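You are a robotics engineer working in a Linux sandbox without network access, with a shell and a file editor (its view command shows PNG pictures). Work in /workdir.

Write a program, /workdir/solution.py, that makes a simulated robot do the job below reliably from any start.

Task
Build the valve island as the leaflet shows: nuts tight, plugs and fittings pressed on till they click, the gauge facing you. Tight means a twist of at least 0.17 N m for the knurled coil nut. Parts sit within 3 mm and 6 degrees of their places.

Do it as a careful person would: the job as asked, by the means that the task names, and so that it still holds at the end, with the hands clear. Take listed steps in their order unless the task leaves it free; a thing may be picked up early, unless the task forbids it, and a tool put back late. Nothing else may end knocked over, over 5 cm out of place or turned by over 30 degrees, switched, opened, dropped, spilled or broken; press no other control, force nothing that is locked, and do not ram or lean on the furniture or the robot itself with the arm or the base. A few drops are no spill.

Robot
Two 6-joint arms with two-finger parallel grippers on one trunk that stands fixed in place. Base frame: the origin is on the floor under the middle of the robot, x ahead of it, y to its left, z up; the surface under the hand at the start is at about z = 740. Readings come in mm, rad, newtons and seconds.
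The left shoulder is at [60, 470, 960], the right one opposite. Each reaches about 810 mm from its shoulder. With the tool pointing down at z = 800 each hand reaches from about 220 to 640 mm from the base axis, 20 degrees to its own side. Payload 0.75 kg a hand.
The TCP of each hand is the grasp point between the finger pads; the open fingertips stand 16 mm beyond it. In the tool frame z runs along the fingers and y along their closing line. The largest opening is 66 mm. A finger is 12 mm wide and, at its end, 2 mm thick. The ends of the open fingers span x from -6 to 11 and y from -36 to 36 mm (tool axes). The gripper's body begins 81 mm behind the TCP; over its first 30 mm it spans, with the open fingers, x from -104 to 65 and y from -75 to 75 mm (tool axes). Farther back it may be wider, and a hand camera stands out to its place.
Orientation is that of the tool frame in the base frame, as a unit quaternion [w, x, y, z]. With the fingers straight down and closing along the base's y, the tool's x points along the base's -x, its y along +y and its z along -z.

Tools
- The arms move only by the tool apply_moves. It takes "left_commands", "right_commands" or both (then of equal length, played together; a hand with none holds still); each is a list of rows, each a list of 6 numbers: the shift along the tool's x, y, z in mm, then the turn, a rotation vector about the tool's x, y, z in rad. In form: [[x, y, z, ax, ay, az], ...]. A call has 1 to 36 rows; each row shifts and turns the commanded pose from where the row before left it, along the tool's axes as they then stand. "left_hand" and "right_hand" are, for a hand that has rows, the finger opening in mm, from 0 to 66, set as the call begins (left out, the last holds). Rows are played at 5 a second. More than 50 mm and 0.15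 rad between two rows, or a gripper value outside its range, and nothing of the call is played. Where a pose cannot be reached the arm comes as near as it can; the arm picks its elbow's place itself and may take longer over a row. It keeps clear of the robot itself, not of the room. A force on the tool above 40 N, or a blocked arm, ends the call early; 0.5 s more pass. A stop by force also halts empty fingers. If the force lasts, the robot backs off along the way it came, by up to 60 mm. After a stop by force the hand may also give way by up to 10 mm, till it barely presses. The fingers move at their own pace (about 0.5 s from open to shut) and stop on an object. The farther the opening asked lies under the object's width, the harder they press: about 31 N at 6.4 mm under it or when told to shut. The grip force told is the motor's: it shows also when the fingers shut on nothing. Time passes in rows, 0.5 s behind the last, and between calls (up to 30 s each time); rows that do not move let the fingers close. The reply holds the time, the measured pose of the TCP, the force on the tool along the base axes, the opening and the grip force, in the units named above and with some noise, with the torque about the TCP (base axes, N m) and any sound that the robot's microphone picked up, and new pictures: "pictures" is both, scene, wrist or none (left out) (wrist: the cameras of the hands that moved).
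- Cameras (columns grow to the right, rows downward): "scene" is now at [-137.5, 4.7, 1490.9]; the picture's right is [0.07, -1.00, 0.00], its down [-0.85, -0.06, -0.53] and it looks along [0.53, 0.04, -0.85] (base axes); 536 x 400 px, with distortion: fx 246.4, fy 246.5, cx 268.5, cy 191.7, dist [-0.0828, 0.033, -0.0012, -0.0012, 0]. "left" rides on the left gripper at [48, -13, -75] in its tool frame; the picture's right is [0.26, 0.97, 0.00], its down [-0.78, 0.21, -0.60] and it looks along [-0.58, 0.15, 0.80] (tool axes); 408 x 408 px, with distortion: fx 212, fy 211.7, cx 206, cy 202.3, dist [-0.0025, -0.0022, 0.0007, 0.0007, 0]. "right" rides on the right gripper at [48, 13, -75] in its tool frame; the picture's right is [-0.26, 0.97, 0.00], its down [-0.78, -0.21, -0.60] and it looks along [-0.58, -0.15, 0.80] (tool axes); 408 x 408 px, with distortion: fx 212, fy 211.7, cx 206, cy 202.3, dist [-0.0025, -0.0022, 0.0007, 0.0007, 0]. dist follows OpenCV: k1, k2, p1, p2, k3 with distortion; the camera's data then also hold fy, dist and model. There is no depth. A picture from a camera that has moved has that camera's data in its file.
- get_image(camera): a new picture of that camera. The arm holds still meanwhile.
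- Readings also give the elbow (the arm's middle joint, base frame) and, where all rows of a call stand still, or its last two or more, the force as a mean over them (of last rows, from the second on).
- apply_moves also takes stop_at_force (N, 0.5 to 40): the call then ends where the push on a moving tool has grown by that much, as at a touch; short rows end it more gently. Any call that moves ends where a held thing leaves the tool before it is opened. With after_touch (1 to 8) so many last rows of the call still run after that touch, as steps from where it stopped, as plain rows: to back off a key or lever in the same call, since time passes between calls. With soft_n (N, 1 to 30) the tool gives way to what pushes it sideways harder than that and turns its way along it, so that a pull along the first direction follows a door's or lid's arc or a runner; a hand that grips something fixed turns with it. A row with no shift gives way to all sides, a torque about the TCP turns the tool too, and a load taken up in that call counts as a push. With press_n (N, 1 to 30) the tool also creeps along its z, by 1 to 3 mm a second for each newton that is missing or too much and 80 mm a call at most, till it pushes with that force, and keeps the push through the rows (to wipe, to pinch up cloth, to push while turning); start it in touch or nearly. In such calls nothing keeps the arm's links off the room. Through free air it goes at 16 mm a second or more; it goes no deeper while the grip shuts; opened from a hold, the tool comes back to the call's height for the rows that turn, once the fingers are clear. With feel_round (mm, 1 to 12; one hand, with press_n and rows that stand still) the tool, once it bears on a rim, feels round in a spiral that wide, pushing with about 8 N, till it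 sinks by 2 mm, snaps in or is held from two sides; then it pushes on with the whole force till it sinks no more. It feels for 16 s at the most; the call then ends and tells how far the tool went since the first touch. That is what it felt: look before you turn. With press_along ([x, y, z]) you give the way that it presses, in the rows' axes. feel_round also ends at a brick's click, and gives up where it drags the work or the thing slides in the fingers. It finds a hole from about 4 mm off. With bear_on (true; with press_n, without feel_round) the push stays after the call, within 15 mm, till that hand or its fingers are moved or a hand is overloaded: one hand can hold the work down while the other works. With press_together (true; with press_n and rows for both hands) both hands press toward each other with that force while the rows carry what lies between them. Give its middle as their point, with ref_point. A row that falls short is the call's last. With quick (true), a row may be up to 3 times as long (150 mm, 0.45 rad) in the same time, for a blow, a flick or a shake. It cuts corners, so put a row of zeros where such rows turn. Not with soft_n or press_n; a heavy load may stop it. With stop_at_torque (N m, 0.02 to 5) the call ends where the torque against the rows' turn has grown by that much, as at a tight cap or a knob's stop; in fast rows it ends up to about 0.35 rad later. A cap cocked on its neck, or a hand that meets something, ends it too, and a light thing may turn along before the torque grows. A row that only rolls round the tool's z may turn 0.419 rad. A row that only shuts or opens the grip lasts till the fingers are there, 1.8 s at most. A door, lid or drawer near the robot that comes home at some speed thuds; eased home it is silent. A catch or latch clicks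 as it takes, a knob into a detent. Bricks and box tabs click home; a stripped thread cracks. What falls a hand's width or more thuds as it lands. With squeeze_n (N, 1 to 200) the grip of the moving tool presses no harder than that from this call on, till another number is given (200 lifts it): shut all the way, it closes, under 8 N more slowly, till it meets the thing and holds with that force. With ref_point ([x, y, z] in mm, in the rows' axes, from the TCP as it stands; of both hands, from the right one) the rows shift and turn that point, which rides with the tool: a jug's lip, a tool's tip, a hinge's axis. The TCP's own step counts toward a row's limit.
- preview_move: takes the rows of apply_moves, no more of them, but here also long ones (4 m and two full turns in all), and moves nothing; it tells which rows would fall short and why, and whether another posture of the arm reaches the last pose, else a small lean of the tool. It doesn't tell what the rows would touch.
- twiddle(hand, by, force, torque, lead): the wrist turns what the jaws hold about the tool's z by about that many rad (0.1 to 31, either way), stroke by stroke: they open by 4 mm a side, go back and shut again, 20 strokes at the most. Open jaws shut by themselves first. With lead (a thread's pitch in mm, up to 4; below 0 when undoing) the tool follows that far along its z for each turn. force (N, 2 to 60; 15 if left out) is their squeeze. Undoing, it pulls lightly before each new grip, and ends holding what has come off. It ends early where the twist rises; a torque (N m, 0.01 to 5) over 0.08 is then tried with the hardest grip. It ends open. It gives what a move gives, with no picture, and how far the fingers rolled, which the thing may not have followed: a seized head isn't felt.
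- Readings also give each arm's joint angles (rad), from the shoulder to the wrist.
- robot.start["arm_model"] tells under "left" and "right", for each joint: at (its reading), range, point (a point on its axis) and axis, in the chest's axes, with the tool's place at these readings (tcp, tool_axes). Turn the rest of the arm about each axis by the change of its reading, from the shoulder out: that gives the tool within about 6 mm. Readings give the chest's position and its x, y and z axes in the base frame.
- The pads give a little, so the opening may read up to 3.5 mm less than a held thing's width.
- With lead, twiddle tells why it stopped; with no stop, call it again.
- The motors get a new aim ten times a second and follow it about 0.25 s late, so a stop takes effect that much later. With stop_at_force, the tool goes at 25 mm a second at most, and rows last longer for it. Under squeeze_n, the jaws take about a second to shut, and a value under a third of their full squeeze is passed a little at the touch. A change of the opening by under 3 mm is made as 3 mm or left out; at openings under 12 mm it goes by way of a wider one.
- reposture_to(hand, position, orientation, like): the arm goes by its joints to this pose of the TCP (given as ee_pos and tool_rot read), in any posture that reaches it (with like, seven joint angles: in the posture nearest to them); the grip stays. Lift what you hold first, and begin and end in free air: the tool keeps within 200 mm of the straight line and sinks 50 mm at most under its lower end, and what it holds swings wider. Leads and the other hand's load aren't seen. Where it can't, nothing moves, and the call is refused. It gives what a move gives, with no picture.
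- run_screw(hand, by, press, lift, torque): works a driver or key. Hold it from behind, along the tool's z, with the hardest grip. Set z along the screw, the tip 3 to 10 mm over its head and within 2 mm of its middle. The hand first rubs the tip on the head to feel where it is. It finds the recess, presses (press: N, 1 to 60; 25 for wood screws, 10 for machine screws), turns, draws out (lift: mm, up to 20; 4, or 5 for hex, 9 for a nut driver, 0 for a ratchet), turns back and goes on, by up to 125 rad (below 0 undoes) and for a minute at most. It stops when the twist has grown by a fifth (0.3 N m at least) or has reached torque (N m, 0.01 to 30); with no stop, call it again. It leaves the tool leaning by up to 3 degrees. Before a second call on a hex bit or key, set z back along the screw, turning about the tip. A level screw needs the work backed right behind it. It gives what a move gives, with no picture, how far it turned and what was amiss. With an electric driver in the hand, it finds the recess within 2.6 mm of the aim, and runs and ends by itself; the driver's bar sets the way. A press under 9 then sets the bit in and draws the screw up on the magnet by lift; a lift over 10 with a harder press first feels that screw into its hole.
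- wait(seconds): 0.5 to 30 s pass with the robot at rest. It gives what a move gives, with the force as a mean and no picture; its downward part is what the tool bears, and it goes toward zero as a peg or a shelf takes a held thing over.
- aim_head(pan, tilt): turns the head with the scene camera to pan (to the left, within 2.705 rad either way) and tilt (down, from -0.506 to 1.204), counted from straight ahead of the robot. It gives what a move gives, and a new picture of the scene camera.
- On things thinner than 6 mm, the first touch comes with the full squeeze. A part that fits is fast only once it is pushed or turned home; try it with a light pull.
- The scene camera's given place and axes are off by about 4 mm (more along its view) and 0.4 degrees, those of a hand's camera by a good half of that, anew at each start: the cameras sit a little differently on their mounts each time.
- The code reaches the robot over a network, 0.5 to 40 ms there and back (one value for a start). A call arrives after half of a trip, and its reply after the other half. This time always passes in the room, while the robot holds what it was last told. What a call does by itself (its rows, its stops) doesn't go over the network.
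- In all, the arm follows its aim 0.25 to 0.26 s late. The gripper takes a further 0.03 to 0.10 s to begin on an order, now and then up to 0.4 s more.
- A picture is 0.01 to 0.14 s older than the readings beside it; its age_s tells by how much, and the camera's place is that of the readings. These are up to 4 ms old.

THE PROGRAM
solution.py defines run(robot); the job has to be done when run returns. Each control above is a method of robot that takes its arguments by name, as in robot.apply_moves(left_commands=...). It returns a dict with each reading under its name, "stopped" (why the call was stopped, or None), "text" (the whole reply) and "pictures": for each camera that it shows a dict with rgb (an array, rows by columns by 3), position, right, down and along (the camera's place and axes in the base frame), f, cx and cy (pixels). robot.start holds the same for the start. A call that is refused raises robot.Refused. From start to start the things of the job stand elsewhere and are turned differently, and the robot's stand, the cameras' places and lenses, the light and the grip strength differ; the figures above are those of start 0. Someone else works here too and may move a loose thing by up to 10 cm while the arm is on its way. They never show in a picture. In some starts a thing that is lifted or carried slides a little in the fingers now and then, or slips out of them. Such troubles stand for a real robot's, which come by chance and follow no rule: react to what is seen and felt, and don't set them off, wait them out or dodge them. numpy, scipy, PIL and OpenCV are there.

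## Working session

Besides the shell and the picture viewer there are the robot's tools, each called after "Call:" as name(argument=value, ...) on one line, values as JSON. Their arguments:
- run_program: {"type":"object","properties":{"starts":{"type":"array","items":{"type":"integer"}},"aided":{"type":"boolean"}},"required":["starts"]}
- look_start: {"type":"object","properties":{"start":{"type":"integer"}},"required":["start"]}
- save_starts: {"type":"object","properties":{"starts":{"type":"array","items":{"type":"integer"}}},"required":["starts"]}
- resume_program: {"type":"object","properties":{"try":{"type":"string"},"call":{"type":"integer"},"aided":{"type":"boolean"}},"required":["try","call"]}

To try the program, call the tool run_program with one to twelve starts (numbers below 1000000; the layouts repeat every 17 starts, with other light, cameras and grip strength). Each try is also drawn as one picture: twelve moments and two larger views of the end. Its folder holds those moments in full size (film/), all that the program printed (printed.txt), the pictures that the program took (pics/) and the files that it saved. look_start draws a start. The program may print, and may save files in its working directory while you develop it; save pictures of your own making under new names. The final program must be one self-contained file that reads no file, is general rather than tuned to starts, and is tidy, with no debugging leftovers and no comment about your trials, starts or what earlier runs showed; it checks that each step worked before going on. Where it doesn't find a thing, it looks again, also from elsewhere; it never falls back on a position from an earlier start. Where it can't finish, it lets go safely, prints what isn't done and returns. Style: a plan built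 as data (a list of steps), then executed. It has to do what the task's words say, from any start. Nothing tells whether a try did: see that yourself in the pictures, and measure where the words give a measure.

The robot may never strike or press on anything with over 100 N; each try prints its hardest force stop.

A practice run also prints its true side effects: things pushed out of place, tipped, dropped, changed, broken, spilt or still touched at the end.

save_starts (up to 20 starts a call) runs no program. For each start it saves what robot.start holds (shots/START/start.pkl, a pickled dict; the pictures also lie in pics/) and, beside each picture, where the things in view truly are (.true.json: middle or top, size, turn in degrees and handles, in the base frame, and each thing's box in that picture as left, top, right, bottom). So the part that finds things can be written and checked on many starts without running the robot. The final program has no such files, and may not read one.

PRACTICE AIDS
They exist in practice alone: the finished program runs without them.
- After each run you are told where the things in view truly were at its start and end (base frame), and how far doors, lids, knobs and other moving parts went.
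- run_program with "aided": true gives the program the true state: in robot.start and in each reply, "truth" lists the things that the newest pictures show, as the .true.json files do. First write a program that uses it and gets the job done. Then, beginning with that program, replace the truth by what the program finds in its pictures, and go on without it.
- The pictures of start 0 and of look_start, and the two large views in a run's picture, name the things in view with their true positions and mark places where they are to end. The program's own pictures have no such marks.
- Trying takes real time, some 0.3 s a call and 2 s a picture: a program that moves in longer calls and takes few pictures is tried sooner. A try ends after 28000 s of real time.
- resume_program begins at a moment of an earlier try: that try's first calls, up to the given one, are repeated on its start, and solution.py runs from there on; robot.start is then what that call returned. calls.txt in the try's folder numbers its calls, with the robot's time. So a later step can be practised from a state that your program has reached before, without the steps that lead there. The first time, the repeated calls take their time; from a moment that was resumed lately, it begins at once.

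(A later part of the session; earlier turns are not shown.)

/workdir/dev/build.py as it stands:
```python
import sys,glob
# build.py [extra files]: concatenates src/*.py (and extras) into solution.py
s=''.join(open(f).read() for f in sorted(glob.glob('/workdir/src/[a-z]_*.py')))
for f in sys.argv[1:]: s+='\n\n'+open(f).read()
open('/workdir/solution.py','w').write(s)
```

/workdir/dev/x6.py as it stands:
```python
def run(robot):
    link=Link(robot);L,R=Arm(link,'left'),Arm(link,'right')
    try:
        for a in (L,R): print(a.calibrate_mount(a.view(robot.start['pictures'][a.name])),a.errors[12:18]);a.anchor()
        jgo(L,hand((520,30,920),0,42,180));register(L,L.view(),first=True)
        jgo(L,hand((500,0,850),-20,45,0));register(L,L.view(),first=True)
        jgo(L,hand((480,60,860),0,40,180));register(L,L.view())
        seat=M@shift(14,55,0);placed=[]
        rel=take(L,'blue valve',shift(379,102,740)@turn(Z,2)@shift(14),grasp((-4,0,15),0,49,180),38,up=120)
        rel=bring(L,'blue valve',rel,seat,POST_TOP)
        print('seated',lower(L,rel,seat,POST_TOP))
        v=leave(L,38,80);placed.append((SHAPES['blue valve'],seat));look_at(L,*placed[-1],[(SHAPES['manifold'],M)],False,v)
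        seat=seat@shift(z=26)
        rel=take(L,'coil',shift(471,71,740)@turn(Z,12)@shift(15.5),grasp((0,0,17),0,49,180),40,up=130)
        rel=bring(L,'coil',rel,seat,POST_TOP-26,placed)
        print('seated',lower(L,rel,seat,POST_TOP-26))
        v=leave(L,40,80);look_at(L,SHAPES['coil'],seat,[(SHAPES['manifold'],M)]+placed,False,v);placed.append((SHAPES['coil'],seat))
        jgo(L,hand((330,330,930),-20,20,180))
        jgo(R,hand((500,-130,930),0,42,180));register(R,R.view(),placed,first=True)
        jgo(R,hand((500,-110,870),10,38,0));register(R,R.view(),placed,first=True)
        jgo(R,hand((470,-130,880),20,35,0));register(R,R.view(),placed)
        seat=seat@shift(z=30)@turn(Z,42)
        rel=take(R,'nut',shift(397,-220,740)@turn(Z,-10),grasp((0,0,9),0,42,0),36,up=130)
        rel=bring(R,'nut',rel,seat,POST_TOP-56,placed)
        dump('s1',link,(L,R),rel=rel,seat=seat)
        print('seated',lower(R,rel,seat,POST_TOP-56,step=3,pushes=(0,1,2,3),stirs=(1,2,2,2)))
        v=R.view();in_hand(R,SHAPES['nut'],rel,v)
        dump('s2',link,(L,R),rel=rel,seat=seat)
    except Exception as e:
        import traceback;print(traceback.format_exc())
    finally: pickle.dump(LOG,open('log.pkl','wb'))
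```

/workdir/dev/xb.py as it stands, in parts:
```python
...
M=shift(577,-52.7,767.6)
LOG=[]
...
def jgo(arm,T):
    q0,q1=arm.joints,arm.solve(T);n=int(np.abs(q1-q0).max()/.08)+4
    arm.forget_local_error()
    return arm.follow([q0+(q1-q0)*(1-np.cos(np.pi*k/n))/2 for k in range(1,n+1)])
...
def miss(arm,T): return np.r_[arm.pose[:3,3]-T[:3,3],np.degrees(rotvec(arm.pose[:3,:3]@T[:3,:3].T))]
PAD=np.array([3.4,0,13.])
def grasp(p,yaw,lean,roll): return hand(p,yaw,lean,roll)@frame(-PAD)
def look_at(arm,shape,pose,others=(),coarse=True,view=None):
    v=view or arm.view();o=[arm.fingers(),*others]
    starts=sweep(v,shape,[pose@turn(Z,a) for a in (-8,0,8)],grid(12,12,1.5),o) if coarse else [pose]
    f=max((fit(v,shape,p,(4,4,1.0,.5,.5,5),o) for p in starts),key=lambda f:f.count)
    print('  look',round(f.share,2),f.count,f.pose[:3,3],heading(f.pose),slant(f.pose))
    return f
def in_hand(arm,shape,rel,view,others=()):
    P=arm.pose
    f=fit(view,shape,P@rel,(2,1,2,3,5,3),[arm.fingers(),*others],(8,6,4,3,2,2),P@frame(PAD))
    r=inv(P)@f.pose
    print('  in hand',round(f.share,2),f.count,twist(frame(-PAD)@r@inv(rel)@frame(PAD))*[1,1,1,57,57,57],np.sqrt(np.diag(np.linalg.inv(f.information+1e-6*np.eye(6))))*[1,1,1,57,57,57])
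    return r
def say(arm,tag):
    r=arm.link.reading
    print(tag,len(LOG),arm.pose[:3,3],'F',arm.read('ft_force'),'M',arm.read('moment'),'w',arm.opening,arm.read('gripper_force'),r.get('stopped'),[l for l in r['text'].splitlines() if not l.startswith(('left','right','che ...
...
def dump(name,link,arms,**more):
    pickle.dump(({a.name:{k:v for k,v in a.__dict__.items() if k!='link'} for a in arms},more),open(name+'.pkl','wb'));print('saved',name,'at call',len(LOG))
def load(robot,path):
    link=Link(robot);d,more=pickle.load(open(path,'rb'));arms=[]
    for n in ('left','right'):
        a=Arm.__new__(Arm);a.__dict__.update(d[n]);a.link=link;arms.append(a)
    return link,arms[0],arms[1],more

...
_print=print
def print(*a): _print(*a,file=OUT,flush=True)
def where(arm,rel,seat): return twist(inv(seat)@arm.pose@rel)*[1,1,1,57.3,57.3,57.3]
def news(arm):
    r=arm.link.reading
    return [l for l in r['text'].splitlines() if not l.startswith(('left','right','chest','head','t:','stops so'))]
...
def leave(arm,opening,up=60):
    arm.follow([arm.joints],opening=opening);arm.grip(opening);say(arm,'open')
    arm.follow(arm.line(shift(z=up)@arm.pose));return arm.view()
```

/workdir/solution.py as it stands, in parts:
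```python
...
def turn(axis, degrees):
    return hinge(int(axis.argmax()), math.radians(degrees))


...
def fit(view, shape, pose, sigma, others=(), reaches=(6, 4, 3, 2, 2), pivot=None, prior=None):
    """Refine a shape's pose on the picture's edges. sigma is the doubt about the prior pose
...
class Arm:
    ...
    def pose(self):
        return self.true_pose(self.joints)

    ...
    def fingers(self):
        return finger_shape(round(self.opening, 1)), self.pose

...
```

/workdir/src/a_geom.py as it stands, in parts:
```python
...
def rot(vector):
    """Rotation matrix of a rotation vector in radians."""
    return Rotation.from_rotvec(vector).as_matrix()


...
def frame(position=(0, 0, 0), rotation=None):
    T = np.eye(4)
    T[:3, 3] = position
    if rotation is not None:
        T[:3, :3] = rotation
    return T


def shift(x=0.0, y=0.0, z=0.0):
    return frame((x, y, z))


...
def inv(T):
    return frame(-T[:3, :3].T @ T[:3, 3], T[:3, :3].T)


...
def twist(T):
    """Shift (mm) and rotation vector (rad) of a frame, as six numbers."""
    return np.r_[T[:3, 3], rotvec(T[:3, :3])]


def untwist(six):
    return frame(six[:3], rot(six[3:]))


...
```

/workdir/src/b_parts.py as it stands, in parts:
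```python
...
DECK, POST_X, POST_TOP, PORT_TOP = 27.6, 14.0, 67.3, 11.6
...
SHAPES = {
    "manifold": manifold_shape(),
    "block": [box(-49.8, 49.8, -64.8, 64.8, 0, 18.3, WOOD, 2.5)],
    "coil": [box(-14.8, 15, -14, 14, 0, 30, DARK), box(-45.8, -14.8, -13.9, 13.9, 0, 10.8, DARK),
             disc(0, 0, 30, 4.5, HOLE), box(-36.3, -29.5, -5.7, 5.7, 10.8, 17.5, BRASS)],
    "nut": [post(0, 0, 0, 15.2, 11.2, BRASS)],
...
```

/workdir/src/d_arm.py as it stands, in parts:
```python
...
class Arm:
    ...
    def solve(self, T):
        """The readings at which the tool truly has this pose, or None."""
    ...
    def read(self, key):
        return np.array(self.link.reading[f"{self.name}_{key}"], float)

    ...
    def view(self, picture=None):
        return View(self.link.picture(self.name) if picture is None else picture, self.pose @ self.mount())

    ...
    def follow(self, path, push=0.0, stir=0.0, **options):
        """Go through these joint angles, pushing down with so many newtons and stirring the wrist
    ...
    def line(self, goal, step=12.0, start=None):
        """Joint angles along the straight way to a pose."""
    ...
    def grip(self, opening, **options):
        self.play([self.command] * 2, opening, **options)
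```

View /workdir/runs/016_start0/film.png

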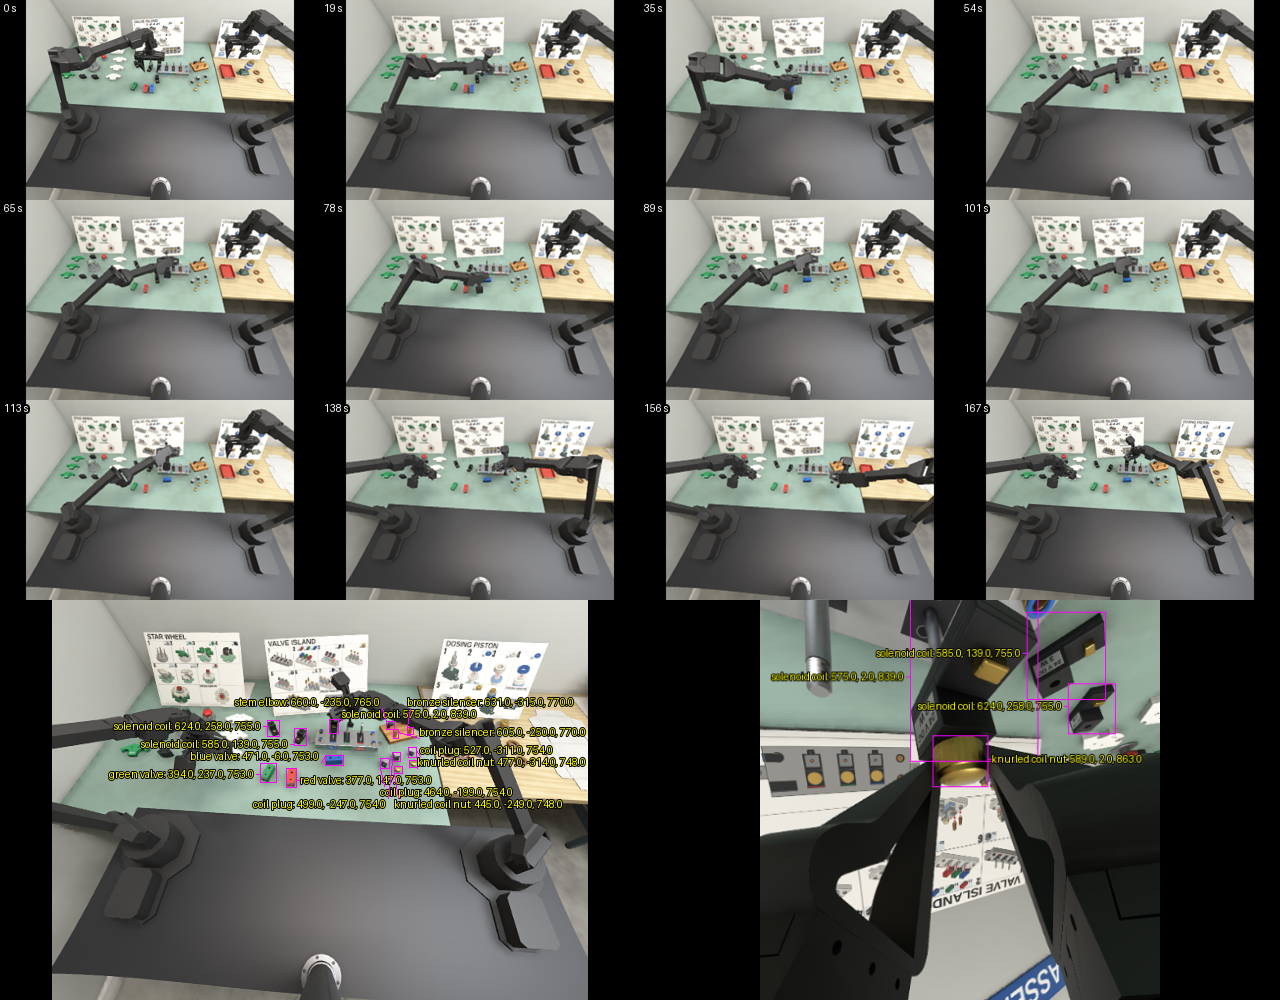

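```bash
cd /workdir && ls runs/016_start0/pics/*.png | xargs -n1 basename | tr '\n' ' ' && python - <<'E'
import cv2,glob
fs=sorted(glob.glob('runs/016_start0/pics/*_right.png'))
a=cv2.imread(fs[-1])[::-1,::-1];b=cv2.imread(fs[-3])[::-1,::-1]
import numpy as np
cv2.imwrite('tmp/a.png',np.hstack([cv2.resize(a[200:408,160:408],None,fx=3,fy=3,interpolation=cv2.INTER_CUBIC),cv2.resize(b[200:408,160:408],None,fx=3,fy=3,interpolation=cv2.INTER_CUBIC)]))
E
```

```text
000_left.png 000_right.png 000_scene.png 006_left.png 010_left.png 014_left.png 019_left.png 024_left.png 026_left.png 029_left.png 031_left.png 050_left.png 055_left.png 059_left.png 062_left.png 064_left.png 067_left.png 087_left.png 093_right.png 097_right.png 099_right.png 104_right.png 108_right.png 111_right.png 113_right.png 115_right.png 121_right.png 
```

View /workdir/tmp/a.png

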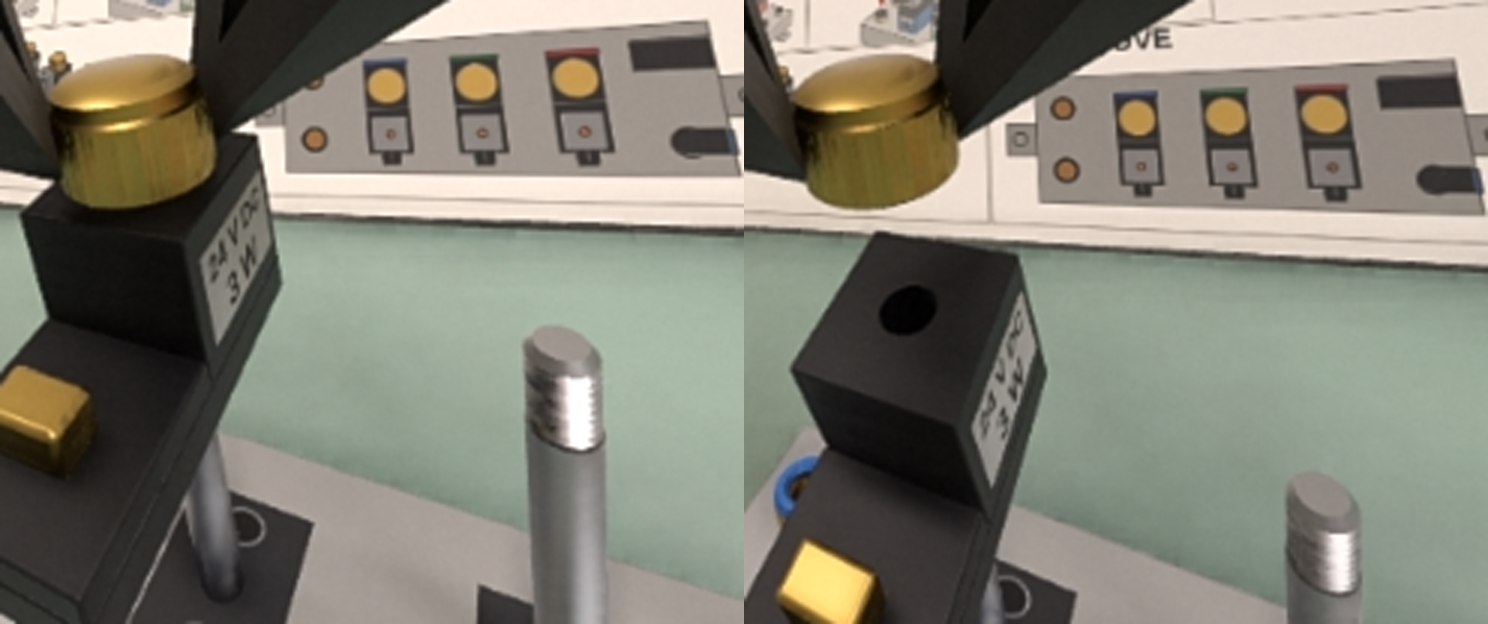

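```bash
cd /workdir && cat >> dev/xb.py <<'E'
def lower(arm,rel,seat,mouth,done=0.8,step=5,pushes=(0,1,2,3,4,5,6,8),rocks=(1,2,2.5,3,3,3,3,3),trim=None):
    trim=np.zeros(2) if trim is None else trim
    stuck=0;z=where(arm,rel,seat)[2];zc=z
    for k in range(60):
        h=where(arm,rel,seat)
        print('   low',len(LOG),h,'trim',trim,'stuck',stuck,'F',arm.read('ft_force'),arm.opening,news(arm))
        if h[2]<done: return True
        if k: stuck=stuck+1 if z-h[2]<1 else 0
        if stuck>=len(pushes): return False
        z=h[2]
        if z>mouth-1.5: trim-=.4*h[:2]
        z0=zc;zc=max(zc-step,z-(2 if stuck else step+1),-2)
        free=z>mouth+step+1
        n=1 if free else 10
        path=[]
        for i in range(1,n+1):
            a=np.radians(rocks[stuck])*min(1,i/2,(n-i)/2);ph=.8*i+2*k
            path.append(arm.solve(seat@frame((*trim,z0+(zc-z0)*i/n),rot(a*np.array([np.cos(ph),np.sin(ph),0])))@inv(rel)))
        if arm.follow(path,push=pushes[stuck]): print('STOP',news(arm))
def take(arm,kind,P,G,opening,others=(),up=100):
    S=SHAPES[kind]
    jgo(arm,shift(z=up)@P@G);arm.grip(opening)
    arm.follow(arm.line(shift(z=38)@P@G));P=look_at(arm,S,P,others).pose
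    arm.follow(arm.line(shift(z=18)@P@G,6));m=miss(arm,shift(z=18)@P@G);print('  miss',m)
    arm.follow(arm.line(frame(-.7*m[:3])@P@G,5));print('  miss',miss(arm,P@G))
    arm.grip(0);say(arm,'shut')
    d=twist(frame(-PAD)@inv(arm.pose)@P@G@frame(PAD))*[1,0,1,0,1,0]
    rel=frame(PAD)@untwist(d)@frame(-PAD)@inv(G)
    rel=in_hand(arm,S,rel,arm.view())
    arm.follow(arm.line(shift(z=up)@arm.pose));say(arm,'up')
    return in_hand(arm,S,rel,arm.view())
E
python - <<'E'
s=open('/workdir/dev/x6.py').read()
s=s.replace("grasp((-4,0,15),0,49,180),38","grasp((-4,0,20),0,49,180),35").replace("leave(L,38,80)","leave(L,40,80)")
s=s.replace("        print('seated',lower(L,rel,seat,POST_TOP))","        dump('v',link,(L,R),rel=rel,seat=seat)\n        assert lower(L,rel,seat,POST_TOP)")
s=s.replace("        print('seated',lower(L,rel,seat,POST_TOP-26))","        dump('c',link,(L,R),rel=rel,seat=seat)\n        assert lower(L,rel,seat,POST_TOP-26)")
s=s.replace("stirs=(1,2,2,2)","rocks=(0,1,1,1)")
open('/workdir/dev/x6.py','w').write(s)
E
python dev/build.py dev/xb.py dev/x6.py
```

```text
(no output)
```

Call:
run_program(starts=[0])

```text
start 0: the program ran to its end; ended at 218 s after 112 calls; force stops 0; side effects: vi nut0 is still touched; picture: runs/017_start0/film.png
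truly, at the start (base frame, mm): blue valve middle [379.0, 102.0, 753.0], turned -88.0 degrees; solenoid coil middle [624.0, 258.0, 755.0], turned -58.0 degrees; green valve middle [394.0, 237.0, 753.0], turned -106.0 degrees; solenoid coil middle [471.0, 71.0, 755.0], turned -78.0 degrees; red valve middle [377.0, 147.0, 753.0], turned -90.0 degrees; solenoid coil middle [585.0, 139.0, 755.0], turned -113.0 degrees; knurled coil nut middle [397.0, -220.0, 748.0], turned 121.0 degrees; coil plug middle [464.0, -199.0, 754.0], turned -125.0 degrees; knurled coil nut middle [477.0, -314.0, 748.0], turned 72.0 degrees; coil plug middle [527.0, -311.0, 754.0], turned -113.0 degrees; knurled coil nut middle [445.0, -249.0, 748.0], turned 88.0 degrees; coil plug middle [499.0, -247.0, 754.0], turned -75.0 degrees; bronze silencer middle [605.0, -250.0, 770.0], turned -68.0 degrees; bronze silencer middle [631.0, -315.0, 770.0], turned -68.0 degrees; stem elbow middle [660.0, -235.0, 765.0], turned -68.0 degrees; pressure gauge middle [683.0, -294.0, 778.0], turned -68.0 degrees
truly, at the end (base frame, mm): blue valve middle [577.0, 3.0, 781.0], turned -90.0 degrees; solenoid coil middle [624.0, 258.0, 755.0], turned -58.0 degrees; green valve middle [394.0, 237.0, 753.0], turned -106.0 degrees; solenoid coil middle [576.0, 2.0, 809.0], turned -90.0 degrees; red valve middle [377.0, 147.0, 753.0], turned -90.0 degrees; solenoid coil middle [585.0, 139.0, 755.0], turned -113.0 degrees; knurled coil nut middle [591.0, 2.0, 840.0], turned 176.0 degrees; coil plug middle [464.0, -199.0, 754.0], turned -125.0 degrees; knurled coil nut middle [477.0, -314.0, 748.0], turned 72.0 degrees; coil plug middle [527.0, -311.0, 754.0], turned -113.0 degrees; knurled coil nut middle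 [445.0, -249.0, 748.0], turned 88.0 degrees; coil plug middle [499.0, -247.0, 754.0], turned -75.0 degrees; bronze silencer middle [605.0, -250.0, 770.0], turned -68.0 degrees; stem elbow middle [660.0, -235.0, 765.0], turned -68.0 degrees; pressure gauge middle [683.0, -294.0, 778.0], turned -68.0 degrees; white star segment middle [483.0, 423.0, 746.0], turned -86.0 degrees
```

```bash
cd /workdir && cat runs/017_start0/out.txt | cut -c1-200
```

```text
True [ 0.51  1.32  1.99 -0.    0.   -0.  ]
True [ 0.26  0.53  1.22  0.    0.   -0.  ]
  reg 0.92 843 [ -2.71 -12.46   5.15   0.16  -3.43  -1.97] [0.29 0.26 0.4  0.11 0.16 0.07]
  reg 0.84 1256 [-0.66 -0.36  0.33  0.07  0.42  0.01] [0.16 0.11 0.12 0.05 0.11 0.06]
  reg 0.91 1096 [-0.89 -0.27 -0.8  -0.09 -0.28  0.04] [0.16 0.15 0.35 0.08 0.13 0.06]
  look 1.0 156 [393.07 102.34 739.69] 1.540536527474715 0.09491647207704682
  miss [ 0.42  1.06 -0.47 -0.02 -0.37  0.27]
  miss [ 0.06 -0.97  0.57  0.03  0.02  0.01]
shut 18 [377.54 100.23 766.15] F [-2.2  4.6  4.7] M [ 0.09 -0.09  0.11] w 27.4 30.9 None []
  in hand 0.96 145 [-0.08  0.15  0.24  0.12  0.31  0.86] [0.13 0.1  0.18 0.69 0.58 0.79]
up 20 [376.3  101.43 883.87] F [-0.2  0.  -7. ] M [-0.09 -0.01 -0.02] w 27.4 31.1 None []
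  in hand 0.94 142 [-0.09  0.1   0.31 -0.03  0.58 -0.2 ] [0.15 0.11 0.22 0.75 0.65 0.83]
  in hand 0.93 140 [-0.12 -0.    0.16  0.4  -0.3   0.22] [0.15 0.1  0.2  0.7  0.65 0.78]
  reg 1.0 50 [-0.68 -0.17 -0.82  0.05 -0.48  0.02] [3.09 5.48 8.45 2.76 2.07 0.52]
  in hand 0.95 142 [ 0.02  0.01  0.07 -0.05 -0.28  0.  ] [0.15 0.09 0.21 0.7  0.63 0.79]
  reg 0.96 104 [ 0.08 -0.01 -1.59 -0.05 -0.   -0.18] [0.29 0.66 0.47 0.29 0.23 0.15]
saved v at call 25
   low 25 [-1.12 -0.97 76.54 -0.07  0.56  0.11] trim [0. 0.] stuck 0 F [ 1.7 -4.   1. ] 27.4 []
   low 26 [-0.72 -0.44 69.43  0.09  0.18 -0.21] trim [0.45 0.39] stuck 0 F [ 1.2 -2.4  1.6] 27.4 []
   low 27 [-0.36  0.77 62.75  0.01  0.18 -0.04] trim [0.74 0.56] stuck 0 F [-8.7 13.6  0.3] 27.4 []
   low 28 [-0.4   0.69 58.26  0.14  0.18  0.  ] trim [0.74 0.56] stuck 0 F [-10.3  14.6   2. ] 27.4 []
   low 29 [-0.24  0.2  53.72 -0.05  0.26  0.04] trim [0.74 0.56] stuck 0 F [ 11.  -15.6  -5.6] 27.4 []
   low 30 [ 0.45 -0.01 49.15 -0.08  0.28 -0.14] trim [0.74 0.56] stuck 0 F [-3.4  6.4  0.1] 27.4 []
   low 31 [-0.49  0.2  43.16  0.19  0.46 -0.02] trim [0.74 0.56] stuck 0 F [-9.2 14.2  1.2] 27.4 []
   low 32 [-0.07  0.12 36.66  0.16  0.29  0.03] trim [0.74 0.56] stuck 0 F [ 11.4 -16.3  -5.1] 27.4 []
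   low 33 [ 0.31 -0.45 33.16 -0.27  0.2  -0.05] trim [0.74 0.56] stuck 0 F [ 4.  -4.4  0.5] 27.4 []
   low 34 [-0.48 -0.06 28.55  0.2   0.09 -0.38] trim [0.74 0.56] stuck 0 F [-8.8 12.2  1.2] 27.4 []
   low 35 [-0.4  -0.39 24.77  0.01  0.07  0.01] trim [0.74 0.56] stuck 0 F [  8.  -11.6  -5. ] 27.4 []
   low 36 [-0.32  0.12 17.22 -0.05  0.3  -0.2 ] trim [0.74 0.56] stuck 0 F [  9.5 -12.3  -4. ] 27.4 []
   low 37 [-0.56 -0.04 14.42 -0.22  0.14 -0.  ] trim [0.74 0.56] stuck 0 F [-7.2 12.3  1.1] 27.4 []
   low 38 [-0.37  0.1  10.51  0.03  0.22 -0.  ] trim [0.74 0.56] stuck 0 F [  9.5 -12.8  -4.7] 27.4 []
   low 39 [-0.3  -0.07  2.98 -0.18  0.15  0.12] trim [0.74 0.56] stuck 0 F [ 12.1 -15.8  -6.9] 27.4 []
   low 40 [ 0.04 -0.11  0.29 -0.05  0.03 -0.24] trim [0.74 0.56] stuck 0 F [-9.4 12.3  3.4] 27.4 []
open 42 [574.68   1.63 794.13] F [ 4.1 -4.7  1.1] M [0.07 0.07 0.03] w 40.3 0.1 None []
  look 1.0 106 [591.77   1.05 767.6 ] -0.33931031595727135 0.025235095667301945
  look 0.95 212 [486.31  73.84 739.98] 11.619438130611492 0.13798941206811274
  miss [ 0.04  0.33 -0.69  0.03 -0.19  0.27]
  miss [-0.45 -0.29  0.4  -0.06  0.06 -0.01]
shut 51 [474.43  70.36 762.83] F [-4.4  7.3  4.4] M [-0.01  0.1  -0.06] w 27.0 30.6 None []
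  in hand 0.81 173 [-0.07  0.1   0.04  0.77 -0.04  0.43] [0.13 0.12 0.19 0.68 0.37 0.33]
up 53 [473.19  70.01 890.41] F [-0.4 -0.2 -4.9] M [-0.1  -0.05 -0.09] w 27.0 30.7 None []
  in hand 0.92 191 [-0.02 -0.    0.26 -0.71  0.44  0.07] [0.12 0.1  0.15 0.57 0.3  0.3 ]
  in hand 0.91 190 [-0.09  0.04  0.01 -0.16 -0.01 -0.12] [0.12 0.11 0.15 0.62 0.3  0.33]
  reg 0.82 80 [ 0.2   1.17 -0.54  0.1   0.09 -0.06] [3.46 4.55 4.08 3.11 2.18 0.47]
  in hand 0.95 194 [-0.01 -0.08  0.05  0.51  0.06  0.34] [0.12 0.1  0.15 0.55 0.3  0.29]
  reg 0.98 139 [ 0.24 -0.9   0.08 -0.12 -0.01 -0.04] [0.3  0.37 0.57 0.34 0.24 0.13]
saved c at call 58
   low 58 [-1.9  -0.49 54.24  0.58 -0.01 -0.04] trim [0. 0.] stuck 0 F [ 0.7 -2.5  1.7] 27.0 []
   low 59 [-1.28  0.23 42.53  0.28  0.16 -0.11] trim [0.76 0.2 ] stuck 0 F [ 1.3 -2.6  1.5] 27.0 []
   low 60 [ 1.55  1.22 43.84  0.02 -0.04 -0.03] trim [1.27 0.1 ] stuck 0 F [-3.8  6.2  1.3] 27.0 []
   low 61 [-1.36  0.08 35.86  0.15  0.4  -0.27] trim [ 0.65 -0.38] stuck 1 F [-7.5 10.   1.5] 27.0 []
   low 62 [-0.42 -0.68 34.19 -0.03  0.12  0.  ] trim [ 0.65 -0.38] stuck 0 F [ 11.9 -16.8  -4.9] 27.0 []
   low 63 [ 0.48 -0.31 30.68 -0.13  0.17  0.19] trim [ 0.65 -0.38] stuck 0 F [-3.7  5.3  0.9] 27.0 []
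   low 64 [ 0.73 -0.16 30.54 -0.17 -0.27 -0.04] trim [ 0.65 -0.38] stuck 0 F [-11.   15.2   4.9] 27.0 []
   low 65 [-0.39 -0.67 30.66 -0.25 -0.19 -0.1 ] trim [ 0.65 -0.38] stuck 1 F [  9.8 -15.8  -2.3] 27.0 []
   low 66 [ 0.51 -0.23 30.46 -0.1  -0.    0.03] trim [ 0.65 -0.38] stuck 2 F [-4.8  8.3  6.5] 27.0 []
   low 67 [-0.8   0.9  21.8  -0.    0.25 -0.18] trim [ 0.65 -0.38] stuck 3 F [-8.7 11.5  2. ] 27.0 []
   low 68 [-0.5  -0.12 20.87  0.11  0.15 -0.37] trim [ 0.65 -0.38] stuck 0 F [ 11.9 -17.   -5.8] 27.0 []
   low 69 [-0.6   0.69 12.37  0.05  0.49  0.1 ] trim [ 0.65 -0.38] stuck 1 F [  7.4 -10.7  -4.3] 27.0 []
   low 70 [-0.23 -0.21 11.86 -0.05  0.16 -0.11] trim [ 0.65 -0.38] stuck 0 F [-0.8  1.7  0.9] 27.0 []
   low 71 [-0.78  0.52  4.57 -0.09  0.25  0.02] trim [ 0.65 -0.38] stuck 1 F [ 11.9 -16.3  -5.8] 27.0 []
   low 72 [-0.05  0.04  1.65 -0.26  0.14  0.24] trim [ 0.65 -0.38] stuck 0 F [ 12.  -16.5  -6.4] 27.0 []
   low 73 [ 0.22 -0.18  0.7  -0.01 -0.03 -0.14] trim [ 0.65 -0.38] stuck 0 F [-9.6 13.5  3.2] 27.0 []
open 75 [577.65   1.69 815.85] F [ 6.  -9.2 -4.6] M [-0.08 -0.03 -0.05] w 40.1 0.1 None []
  look 0.98 199 [590.97   2.46 794.07] -0.03865146642694671 0.1447717046097861
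  reg 0.92 860 [ 3.4  -6.23 -3.36  1.24  1.83 -2.9 ] [0.52 0.37 0.54 0.14 0.24 0.09]
  reg 0.83 1084 [-0.69 -0.47  0.48  0.   -0.13  0.04] [0.24 0.17 0.17 0.08 0.14 0.08]
  reg 0.87 1094 [-0.18  0.1   0.28 -0.07  0.21 -0.06] [0.35 0.27 0.32 0.1  0.17 0.1 ]
  look 0.84 71 [ 398.13 -219.8   739.74] -10.000704796487506 0.11416848900749953
  miss [-0.56  0.23  0.46 -0.05 -0.08 -0.02]
  miss [-0.66  0.53 -0.42 -0.15 -0.02  0.22]
shut 93 [ 391.67 -217.96  760.01] F [-2.7 -4.2  4.7] M [-0.1  -0.01 -0.02] w 22.8 31.1 None []
  in hand 0.7 54 [-0.75 -0.41  0.64  0.85 -1.77 -0.72] [   1.02   61.24    0.72 5154.17   65.69 5879.41]
up 95 [ 390.94 -218.24  889.35] F [ 0.6  0.  -4.4] M [ 0.08 -0.01  0.03] w 22.8 31.4 None []
  in hand 0.62 47 [ 0.93  0.02 -1.56 -0.    0.5   0.04] [  22.72  113.87   21.92 2958.04   87.26 3452.22]
  in hand 0.79 61 [-0.83 -0.09  1.72  0.34 -0.07 -0.34] [  105.12   100.76    86.27 12869.31   453.42 14895.2 ]
  reg 0.98 169 [-1.05  0.7  -0.56 -0.09 -0.12  0.2 ] [0.34 0.16 0.3  0.13 0.15 0.16]
  in hand 0.76 57 [-0.28  0.26  0.63 -0.79  0.08  0.59] [   80.26   346.34    73.27  8857.25   251.03 10259.35]
  reg 0.87 235 [-0.52 -0.03 -0.38  0.08 -0.11  0.12] [0.23 0.09 0.17 0.1  0.13 0.13]
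saved s1 at call 100
   low 100 [ 0.07  1.52 23.84  0.95  0.11  0.03] trim [0. 0.] stuck 0 F [-1.6 -1.5  2.3] 22.8 []
   low 101 [ 0.53 -1.05 23.56  0.11 -0.04 -0.01] trim [-0.03 -0.61] stuck 0 F [5.2 3.  0.6] 22.8 []
   low 102 [-1.99  0.41 18.08 -0.01  0.46 -0.05] trim [-0.24 -0.19] stuck 1 F [12.7 10.4 -2. ] 22.8 []
   low 103 [-0.42  0.12 17.96 -0.15  0.01 -0.03] trim [ 0.56 -0.35] stuck 0 F [-8.5 -9.4  0.9] 22.8 []
   low 104 [-0.83  0.39 12.5  -0.14  0.33 -0.01] trim [ 0.73 -0.4 ] stuck 1 F [-9.  -7.7  1.3] 22.8 []
   low 105 [ 0.44 -0.05 11.37 -0.25  0.13 -0.08] trim [ 1.06 -0.55] stuck 0 F [-8.9 -8.6  1.6] 22.8 []
   low 106 [ 0.54  0.02  9.21 -0.26 -0.12 -0.09] trim [ 0.88 -0.53] stuck 0 F [1.2 0.4 1.7] 22.8 []
   low 107 [ 0.83 -0.14  7.77 -0.32 -0.37 -0.09] trim [ 0.88 -0.53] stuck 0 F [2.  1.5 4. ] 22.6 []
   low 108 [ 1.04 -0.11  7.68 -0.32 -0.46 -0.09] trim [ 0.88 -0.53] stuck 0 F [-1.4 -0.9  7.3] 22.6 []
   low 109 [ 0.88 -0.07  7.55 -0.19 -0.5   0.04] trim [ 0.88 -0.53] stuck 1 F [-8.7 -6.6  2.1] 22.6 []
   low 110 [ 0.75 -0.06  7.3   0.16 -0.18 -0.34] trim [ 0.88 -0.53] stuck 2 F [-7.5 -6.9  1.8] 22.6 []
   low 111 [ 0.76  0.05  7.15  0.15 -0.4  -0.34] trim [ 0.88 -0.53] stuck 3 F [12.9 11.  -0.7] 22.6 []
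seated False
  in hand 0.82 61 [-0.39  0.04 -0.71  0.47 -0.78 -0.42] [   44.75   782.13    57.6  13853.74   327.18 16266.69]
saved s2 at call 112
```

```bash
cd /workdir && cat > dev/x7.py <<'E'
def run(robot):
    link,L,R,more=load(robot,'/workdir/runs/017_start0/s2.pkl');rel,seat=more['rel'],more['seat']
    try:
        top=M@shift(14,55,56)
        placed=[(SHAPES['manifold'],M),(SHAPES['blue valve'],M@shift(14,55,0)),(SHAPES['coil'],M@shift(14,55,26))]
        here=R.pose@rel;z=(inv(top)@here)[2,3]
        R.follow([R.solve(seat@shift(z=z)@turn(Z,-a)@inv(rel)) for a in np.linspace(0,27,8)[1:]],push=2)
        print('first',where(R,rel,seat),news(R))
        R.follow([R.aim]*2,opening=32)
        def at(a,z): return top@shift(z=z)@turn(Z,a)@grasp((0,0,9),0,48,0)
        R.follow(R.line(at(15,z)))
        for k in range(14):
            R.follow([R.solve(at(a,z)) for a in np.linspace(15 if k==0 else 8,76,10)[1:]])
            v=R.view();f=fit(v,SHAPES['nut'],top@shift(z=z),(2,2,3,1,1,1),[R.fingers()]+placed)
            print('nut',k,f.share,f.count,(inv(top)@f.pose)[:3,3],'t',link.reading['t'])
            z=(inv(top)@f.pose)[2,3]
            R.grip(0);print('  shut',R.opening,twist(inv(at(76,z))@R.pose)*[1,1,1,57,57,57],R.read('moment'),R.read('ft_force'))
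            R.follow([R.solve(at(a,z)) for a in np.linspace(76,8,10)[1:]],push=1)
            print('  turned',R.opening,twist(inv(at(8,z))@R.pose)*[1,1,1,57,57,57],R.read('moment'),R.read('ft_force'),news(R))
            R.follow([R.aim]*1,opening=32)
        dump('s3',link,(L,R),z=z)
    except Exception as e:
        import traceback;print(traceback.format_exc())
    finally: pickle.dump(LOG,open('log.pkl','wb'))
E
python dev/build.py dev/xb.py dev/x7.py && python - <<'E'
import os;os.chdir('/workdir/tmp')
exec(open('/workdir/solution.py').read())
st=pickle.load(open('/workdir/shots/0/start.pkl','rb'))
class Rb: start=st
link,L,R,more=load(Rb,'/workdir/runs/017_start0/s2.pkl')
top=M@shift(14,55,56)
for a in (8,42,76): _print(R.solve(top@shift(z=8)@turn(Z,a)@grasp((0,0,9),0,48,0)))
_print(R.solve(more['seat']@shift(z=8)@turn(Z,-27)@inv(more['rel'])))
E
```

```text
[ 0.86  1.11  0.65 -0.7   0.85  1.1 ]
[ 0.71  0.93  1.    0.06  0.39 -0.01]
[ 0.56  1.12  0.63  0.77  0.88 -1.07]
[ 0.81  1.1   0.6  -0.44  0.88  0.79]
```

Call:
resume_program(try="runs/017_start0", call=112)

```text
start 0: the program ran to its end; ended at 373 s after 73 calls; force stops 0; side effects: none; picture: runs/018_start0/film.png
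truly, at the start (base frame, mm): blue valve middle [379.0, 102.0, 753.0], turned -88.0 degrees; solenoid coil middle [624.0, 258.0, 755.0], turned -58.0 degrees; green valve middle [394.0, 237.0, 753.0], turned -106.0 degrees; solenoid coil middle [471.0, 71.0, 755.0], turned -78.0 degrees; red valve middle [377.0, 147.0, 753.0], turned -90.0 degrees; solenoid coil middle [585.0, 139.0, 755.0], turned -113.0 degrees; knurled coil nut middle [397.0, -220.0, 748.0], turned 121.0 degrees; coil plug middle [464.0, -199.0, 754.0], turned -125.0 degrees; knurled coil nut middle [477.0, -314.0, 748.0], turned 72.0 degrees; coil plug middle [527.0, -311.0, 754.0], turned -113.0 degrees; knurled coil nut middle [445.0, -249.0, 748.0], turned 88.0 degrees; coil plug middle [499.0, -247.0, 754.0], turned -75.0 degrees; bronze silencer middle [605.0, -250.0, 770.0], turned -68.0 degrees; bronze silencer middle [631.0, -315.0, 770.0], turned -68.0 degrees; stem elbow middle [660.0, -235.0, 765.0], turned -68.0 degrees; pressure gauge middle [683.0, -294.0, 778.0], turned -68.0 degrees
truly, at the end (base frame, mm): blue valve middle [577.0, 3.0, 781.0], turned -90.0 degrees; solenoid coil middle [624.0, 258.0, 755.0], turned -58.0 degrees; green valve middle [394.0, 237.0, 753.0], turned -106.0 degrees; solenoid coil middle [576.0, 2.0, 809.0], turned -90.0 degrees; red valve middle [377.0, 147.0, 753.0], turned -90.0 degrees; solenoid coil middle [585.0, 139.0, 755.0], turned -113.0 degrees; knurled coil nut middle [591.0, 3.0, 836.0], turned -134.0 degrees; coil plug middle [464.0, -199.0, 754.0], turned -125.0 degrees; knurled coil nut middle [445.0, -249.0, 748.0], turned 88.0 degrees; coil plug middle [499.0, -247.0, 754.0], turned -75.0 degrees; bronze silencer middle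 [631.0, -315.0, 770.0], turned -68.0 degrees; stem elbow middle [660.0, -235.0, 765.0], turned -68.0 degrees; pressure gauge middle [683.0, -294.0, 778.0], turned -68.0 degrees; white star segment middle [483.0, 423.0, 746.0], turned -86.0 degrees; valve island leaflet middle [843.0, 79.0, 873.0], turned -81.0 degrees; fittings block middle [644.0, -272.0, 749.0], turned -68.0 degrees
```

```bash
cd /workdir && cat runs/018_start0/out.txt | cut -c1-200
```

```text
first [ -0.22  -0.33   6.96   0.3   -0.22 -26.95] []
nut 0 0.7558139534883721 65 [0.24 1.65 7.33] t 225.3
  shut 22.2 [ 2.04  0.54 -0.11  0.03 -0.06  0.03] [0.09 0.03 0.  ] [-12.5  -7.3   1.3]
  turned 22.0 [ 1.78 -0.41 -0.68  0.03  0.15  0.25] [0.21 0.08 0.06] [ -9.4 -10.9   2.3] []
nut 1 0.6941176470588235 59 [0.32 1.39 7.35] t 236.4
  shut 22.2 [ 0.71  0.31 -0.68 -0.09  0.01 -0.13] [ 0.04 -0.09 -0.15] [-13.6  -8.6   2. ]
  turned 22.2 [ 0.38 -0.12 -1.07 -0.05  0.12  0.01] [0.15 0.06 0.1 ] [ -9.5 -12.4   3.4] []
nut 2 0.7126436781609196 62 [-0.04  1.3   7.06] t 247.4
  shut 22.2 [ 0.47  0.62 -1.23  0.25  0.24 -0.07] [-0.02 -0.08 -0.14] [-10.6  -4.9   0.8]
  turned 22.2 [ 0.13 -0.48 -1.65 -0.26  0.18 -0.03] [0.05 0.04 0.12] [ -7.3 -10.5   2.7] []
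nut 3 0.7093023255813954 61 [0.07 1.38 6.57] t 257.9
  shut 22.2 [ 0.4   0.65 -1.56  0.11  0.29  0.01] [ 0.07 -0.06 -0.05] [-13.5  -6.9   1.4]
  turned 22.2 [ 0.18 -0.2  -2.15 -0.15  0.01 -0.15] [0.03 0.1  0.09] [ -9.5 -11.7   4.1] []
nut 4 0.7471264367816092 65 [0.09 1.2  6.36] t 268.4
  shut 22.2 [ 0.05  0.58 -1.13  0.32  0.21 -0.07] [ 0.07 -0.03 -0.08] [-10.6  -4.7   1.6]
  turned 22.2 [ 0.06 -0.3  -1.89 -0.14 -0.16 -0.13] [0.13 0.07 0.05] [ -8.1 -10.7   2.6] []
nut 5 0.7325581395348837 63 [-0.02  1.13  6.3 ] t 279.5
  shut 22.0 [ 0.63  0.45 -2.    0.01  0.15 -0.42] [ 0.06 -0.02 -0.04] [-12.6  -7.7   1.3]
  turned 22.0 [ 0.7  -0.2  -2.21 -0.12 -0.07 -0.09] [0.   0.11 0.12] [ -9.7 -11.8   3.5] []
nut 6 0.7176470588235294 61 [0.03 1.2  5.88] t 290.0
  shut 22.0 [-0.21  0.46 -2.73 -0.01 -0.02 -0.18] [ 0.01 -0.04 -0.03] [-12.8  -7.7   1.3]
  turned 22.0 [-0.42 -0.51 -2.66 -0.22  0.01 -0.08] [-0.05  0.1   0.1 ] [ -9.  -12.1   3.3] []
nut 7 0.7586206896551724 66 [0.07 1.49 5.58] t 301.1
  shut 22.0 [-0.53  0.39 -2.34  0.28  0.24 -0.28] [ 0.02 -0.09 -0.11] [-11.3  -5.7   1.3]
  turned 22.0 [-0.61 -0.42 -2.48  0.02 -0.14 -0.06] [0.18 0.06 0.09] [-6.7 -9.5  3.1] []
nut 8 0.7011494252873564 61 [-0.17  1.07  5.64] t 311.7
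  shut 22.0 [-0.92  0.39 -3.41  0.2   0.05 -0.34] [ 0.03 -0.08 -0.14] [-10.3  -7.1   0.3]
  turned 22.0 [-1.06 -0.15 -3.54  0.06 -0.23  0.17] [ 0.06 -0.1   0.07] [-10.4 -13.2   2.9] []
nut 9 0.7325581395348837 63 [0.11 1.34 5.6 ] t 323.0
  shut 22.0 [-0.68  0.63 -2.97  0.05 -0.04 -0.39] [ 0.03 -0.04 -0.06] [-8.4 -5.6  1.4]
  turned 22.0 [-0.8  -0.4  -3.42 -0.09 -0.33 -0.15] [0.2  0.05 0.11] [-7.6 -9.2  3.4] []
nut 10 0.686046511627907 59 [-0.33  1.31  5.16] t 333.7
  shut 22.0 [-1.8   0.43 -3.16  0.22  0.06 -0.33] [ 0.04 -0.07 -0.12] [-10.8  -5.9   1.6]
  turned 22.0 [-1.98 -0.36 -3.79 -0.33 -0.32 -0.03] [0.2  0.04 0.05] [ -6.9 -11.    2.9] []
nut 11 0.7209302325581395 62 [-0.33  1.43  4.71] t 344.3
  shut 22.0 [-1.68  0.24 -3.71  0.29  0.05 -0.37] [ 0.02 -0.03 -0.12] [-11.4  -6.5   1.8]
  turned 22.0 [-1.78 -0.44 -4.1  -0.14 -0.41 -0.12] [0.13 0.07 0.1 ] [ -9.5 -10.8   3.5] []
nut 12 0.7108433734939759 59 [-0.25  1.15  4.57] t 354.8
  shut 22.0 [-1.94  0.61 -3.59  0.26  0.26 -0.43] [ 0.01 -0.06 -0.08] [-11.9  -6.9   1.3]
  turned 22.0 [-2.2  -0.1  -3.83 -0.38 -0.25 -0.16] [0.17 0.03 0.06] [ -8.1 -10.5   2.7] []
nut 13 0.7176470588235294 61 [-0.25  1.1   4.27] t 365.9
  shut 22.0 [-2.1   0.3  -4.8   0.35  0.21 -0.57] [-0.01 -0.05 -0.13] [-8.2 -5.   2.1]
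  turned 22.0 [-2.11 -0.12 -5.41 -0.13 -0.17 -0.3 ] [0.22 0.09 0.05] [ -7.4 -10.7   3.2] []
saved s3 at call 73
```

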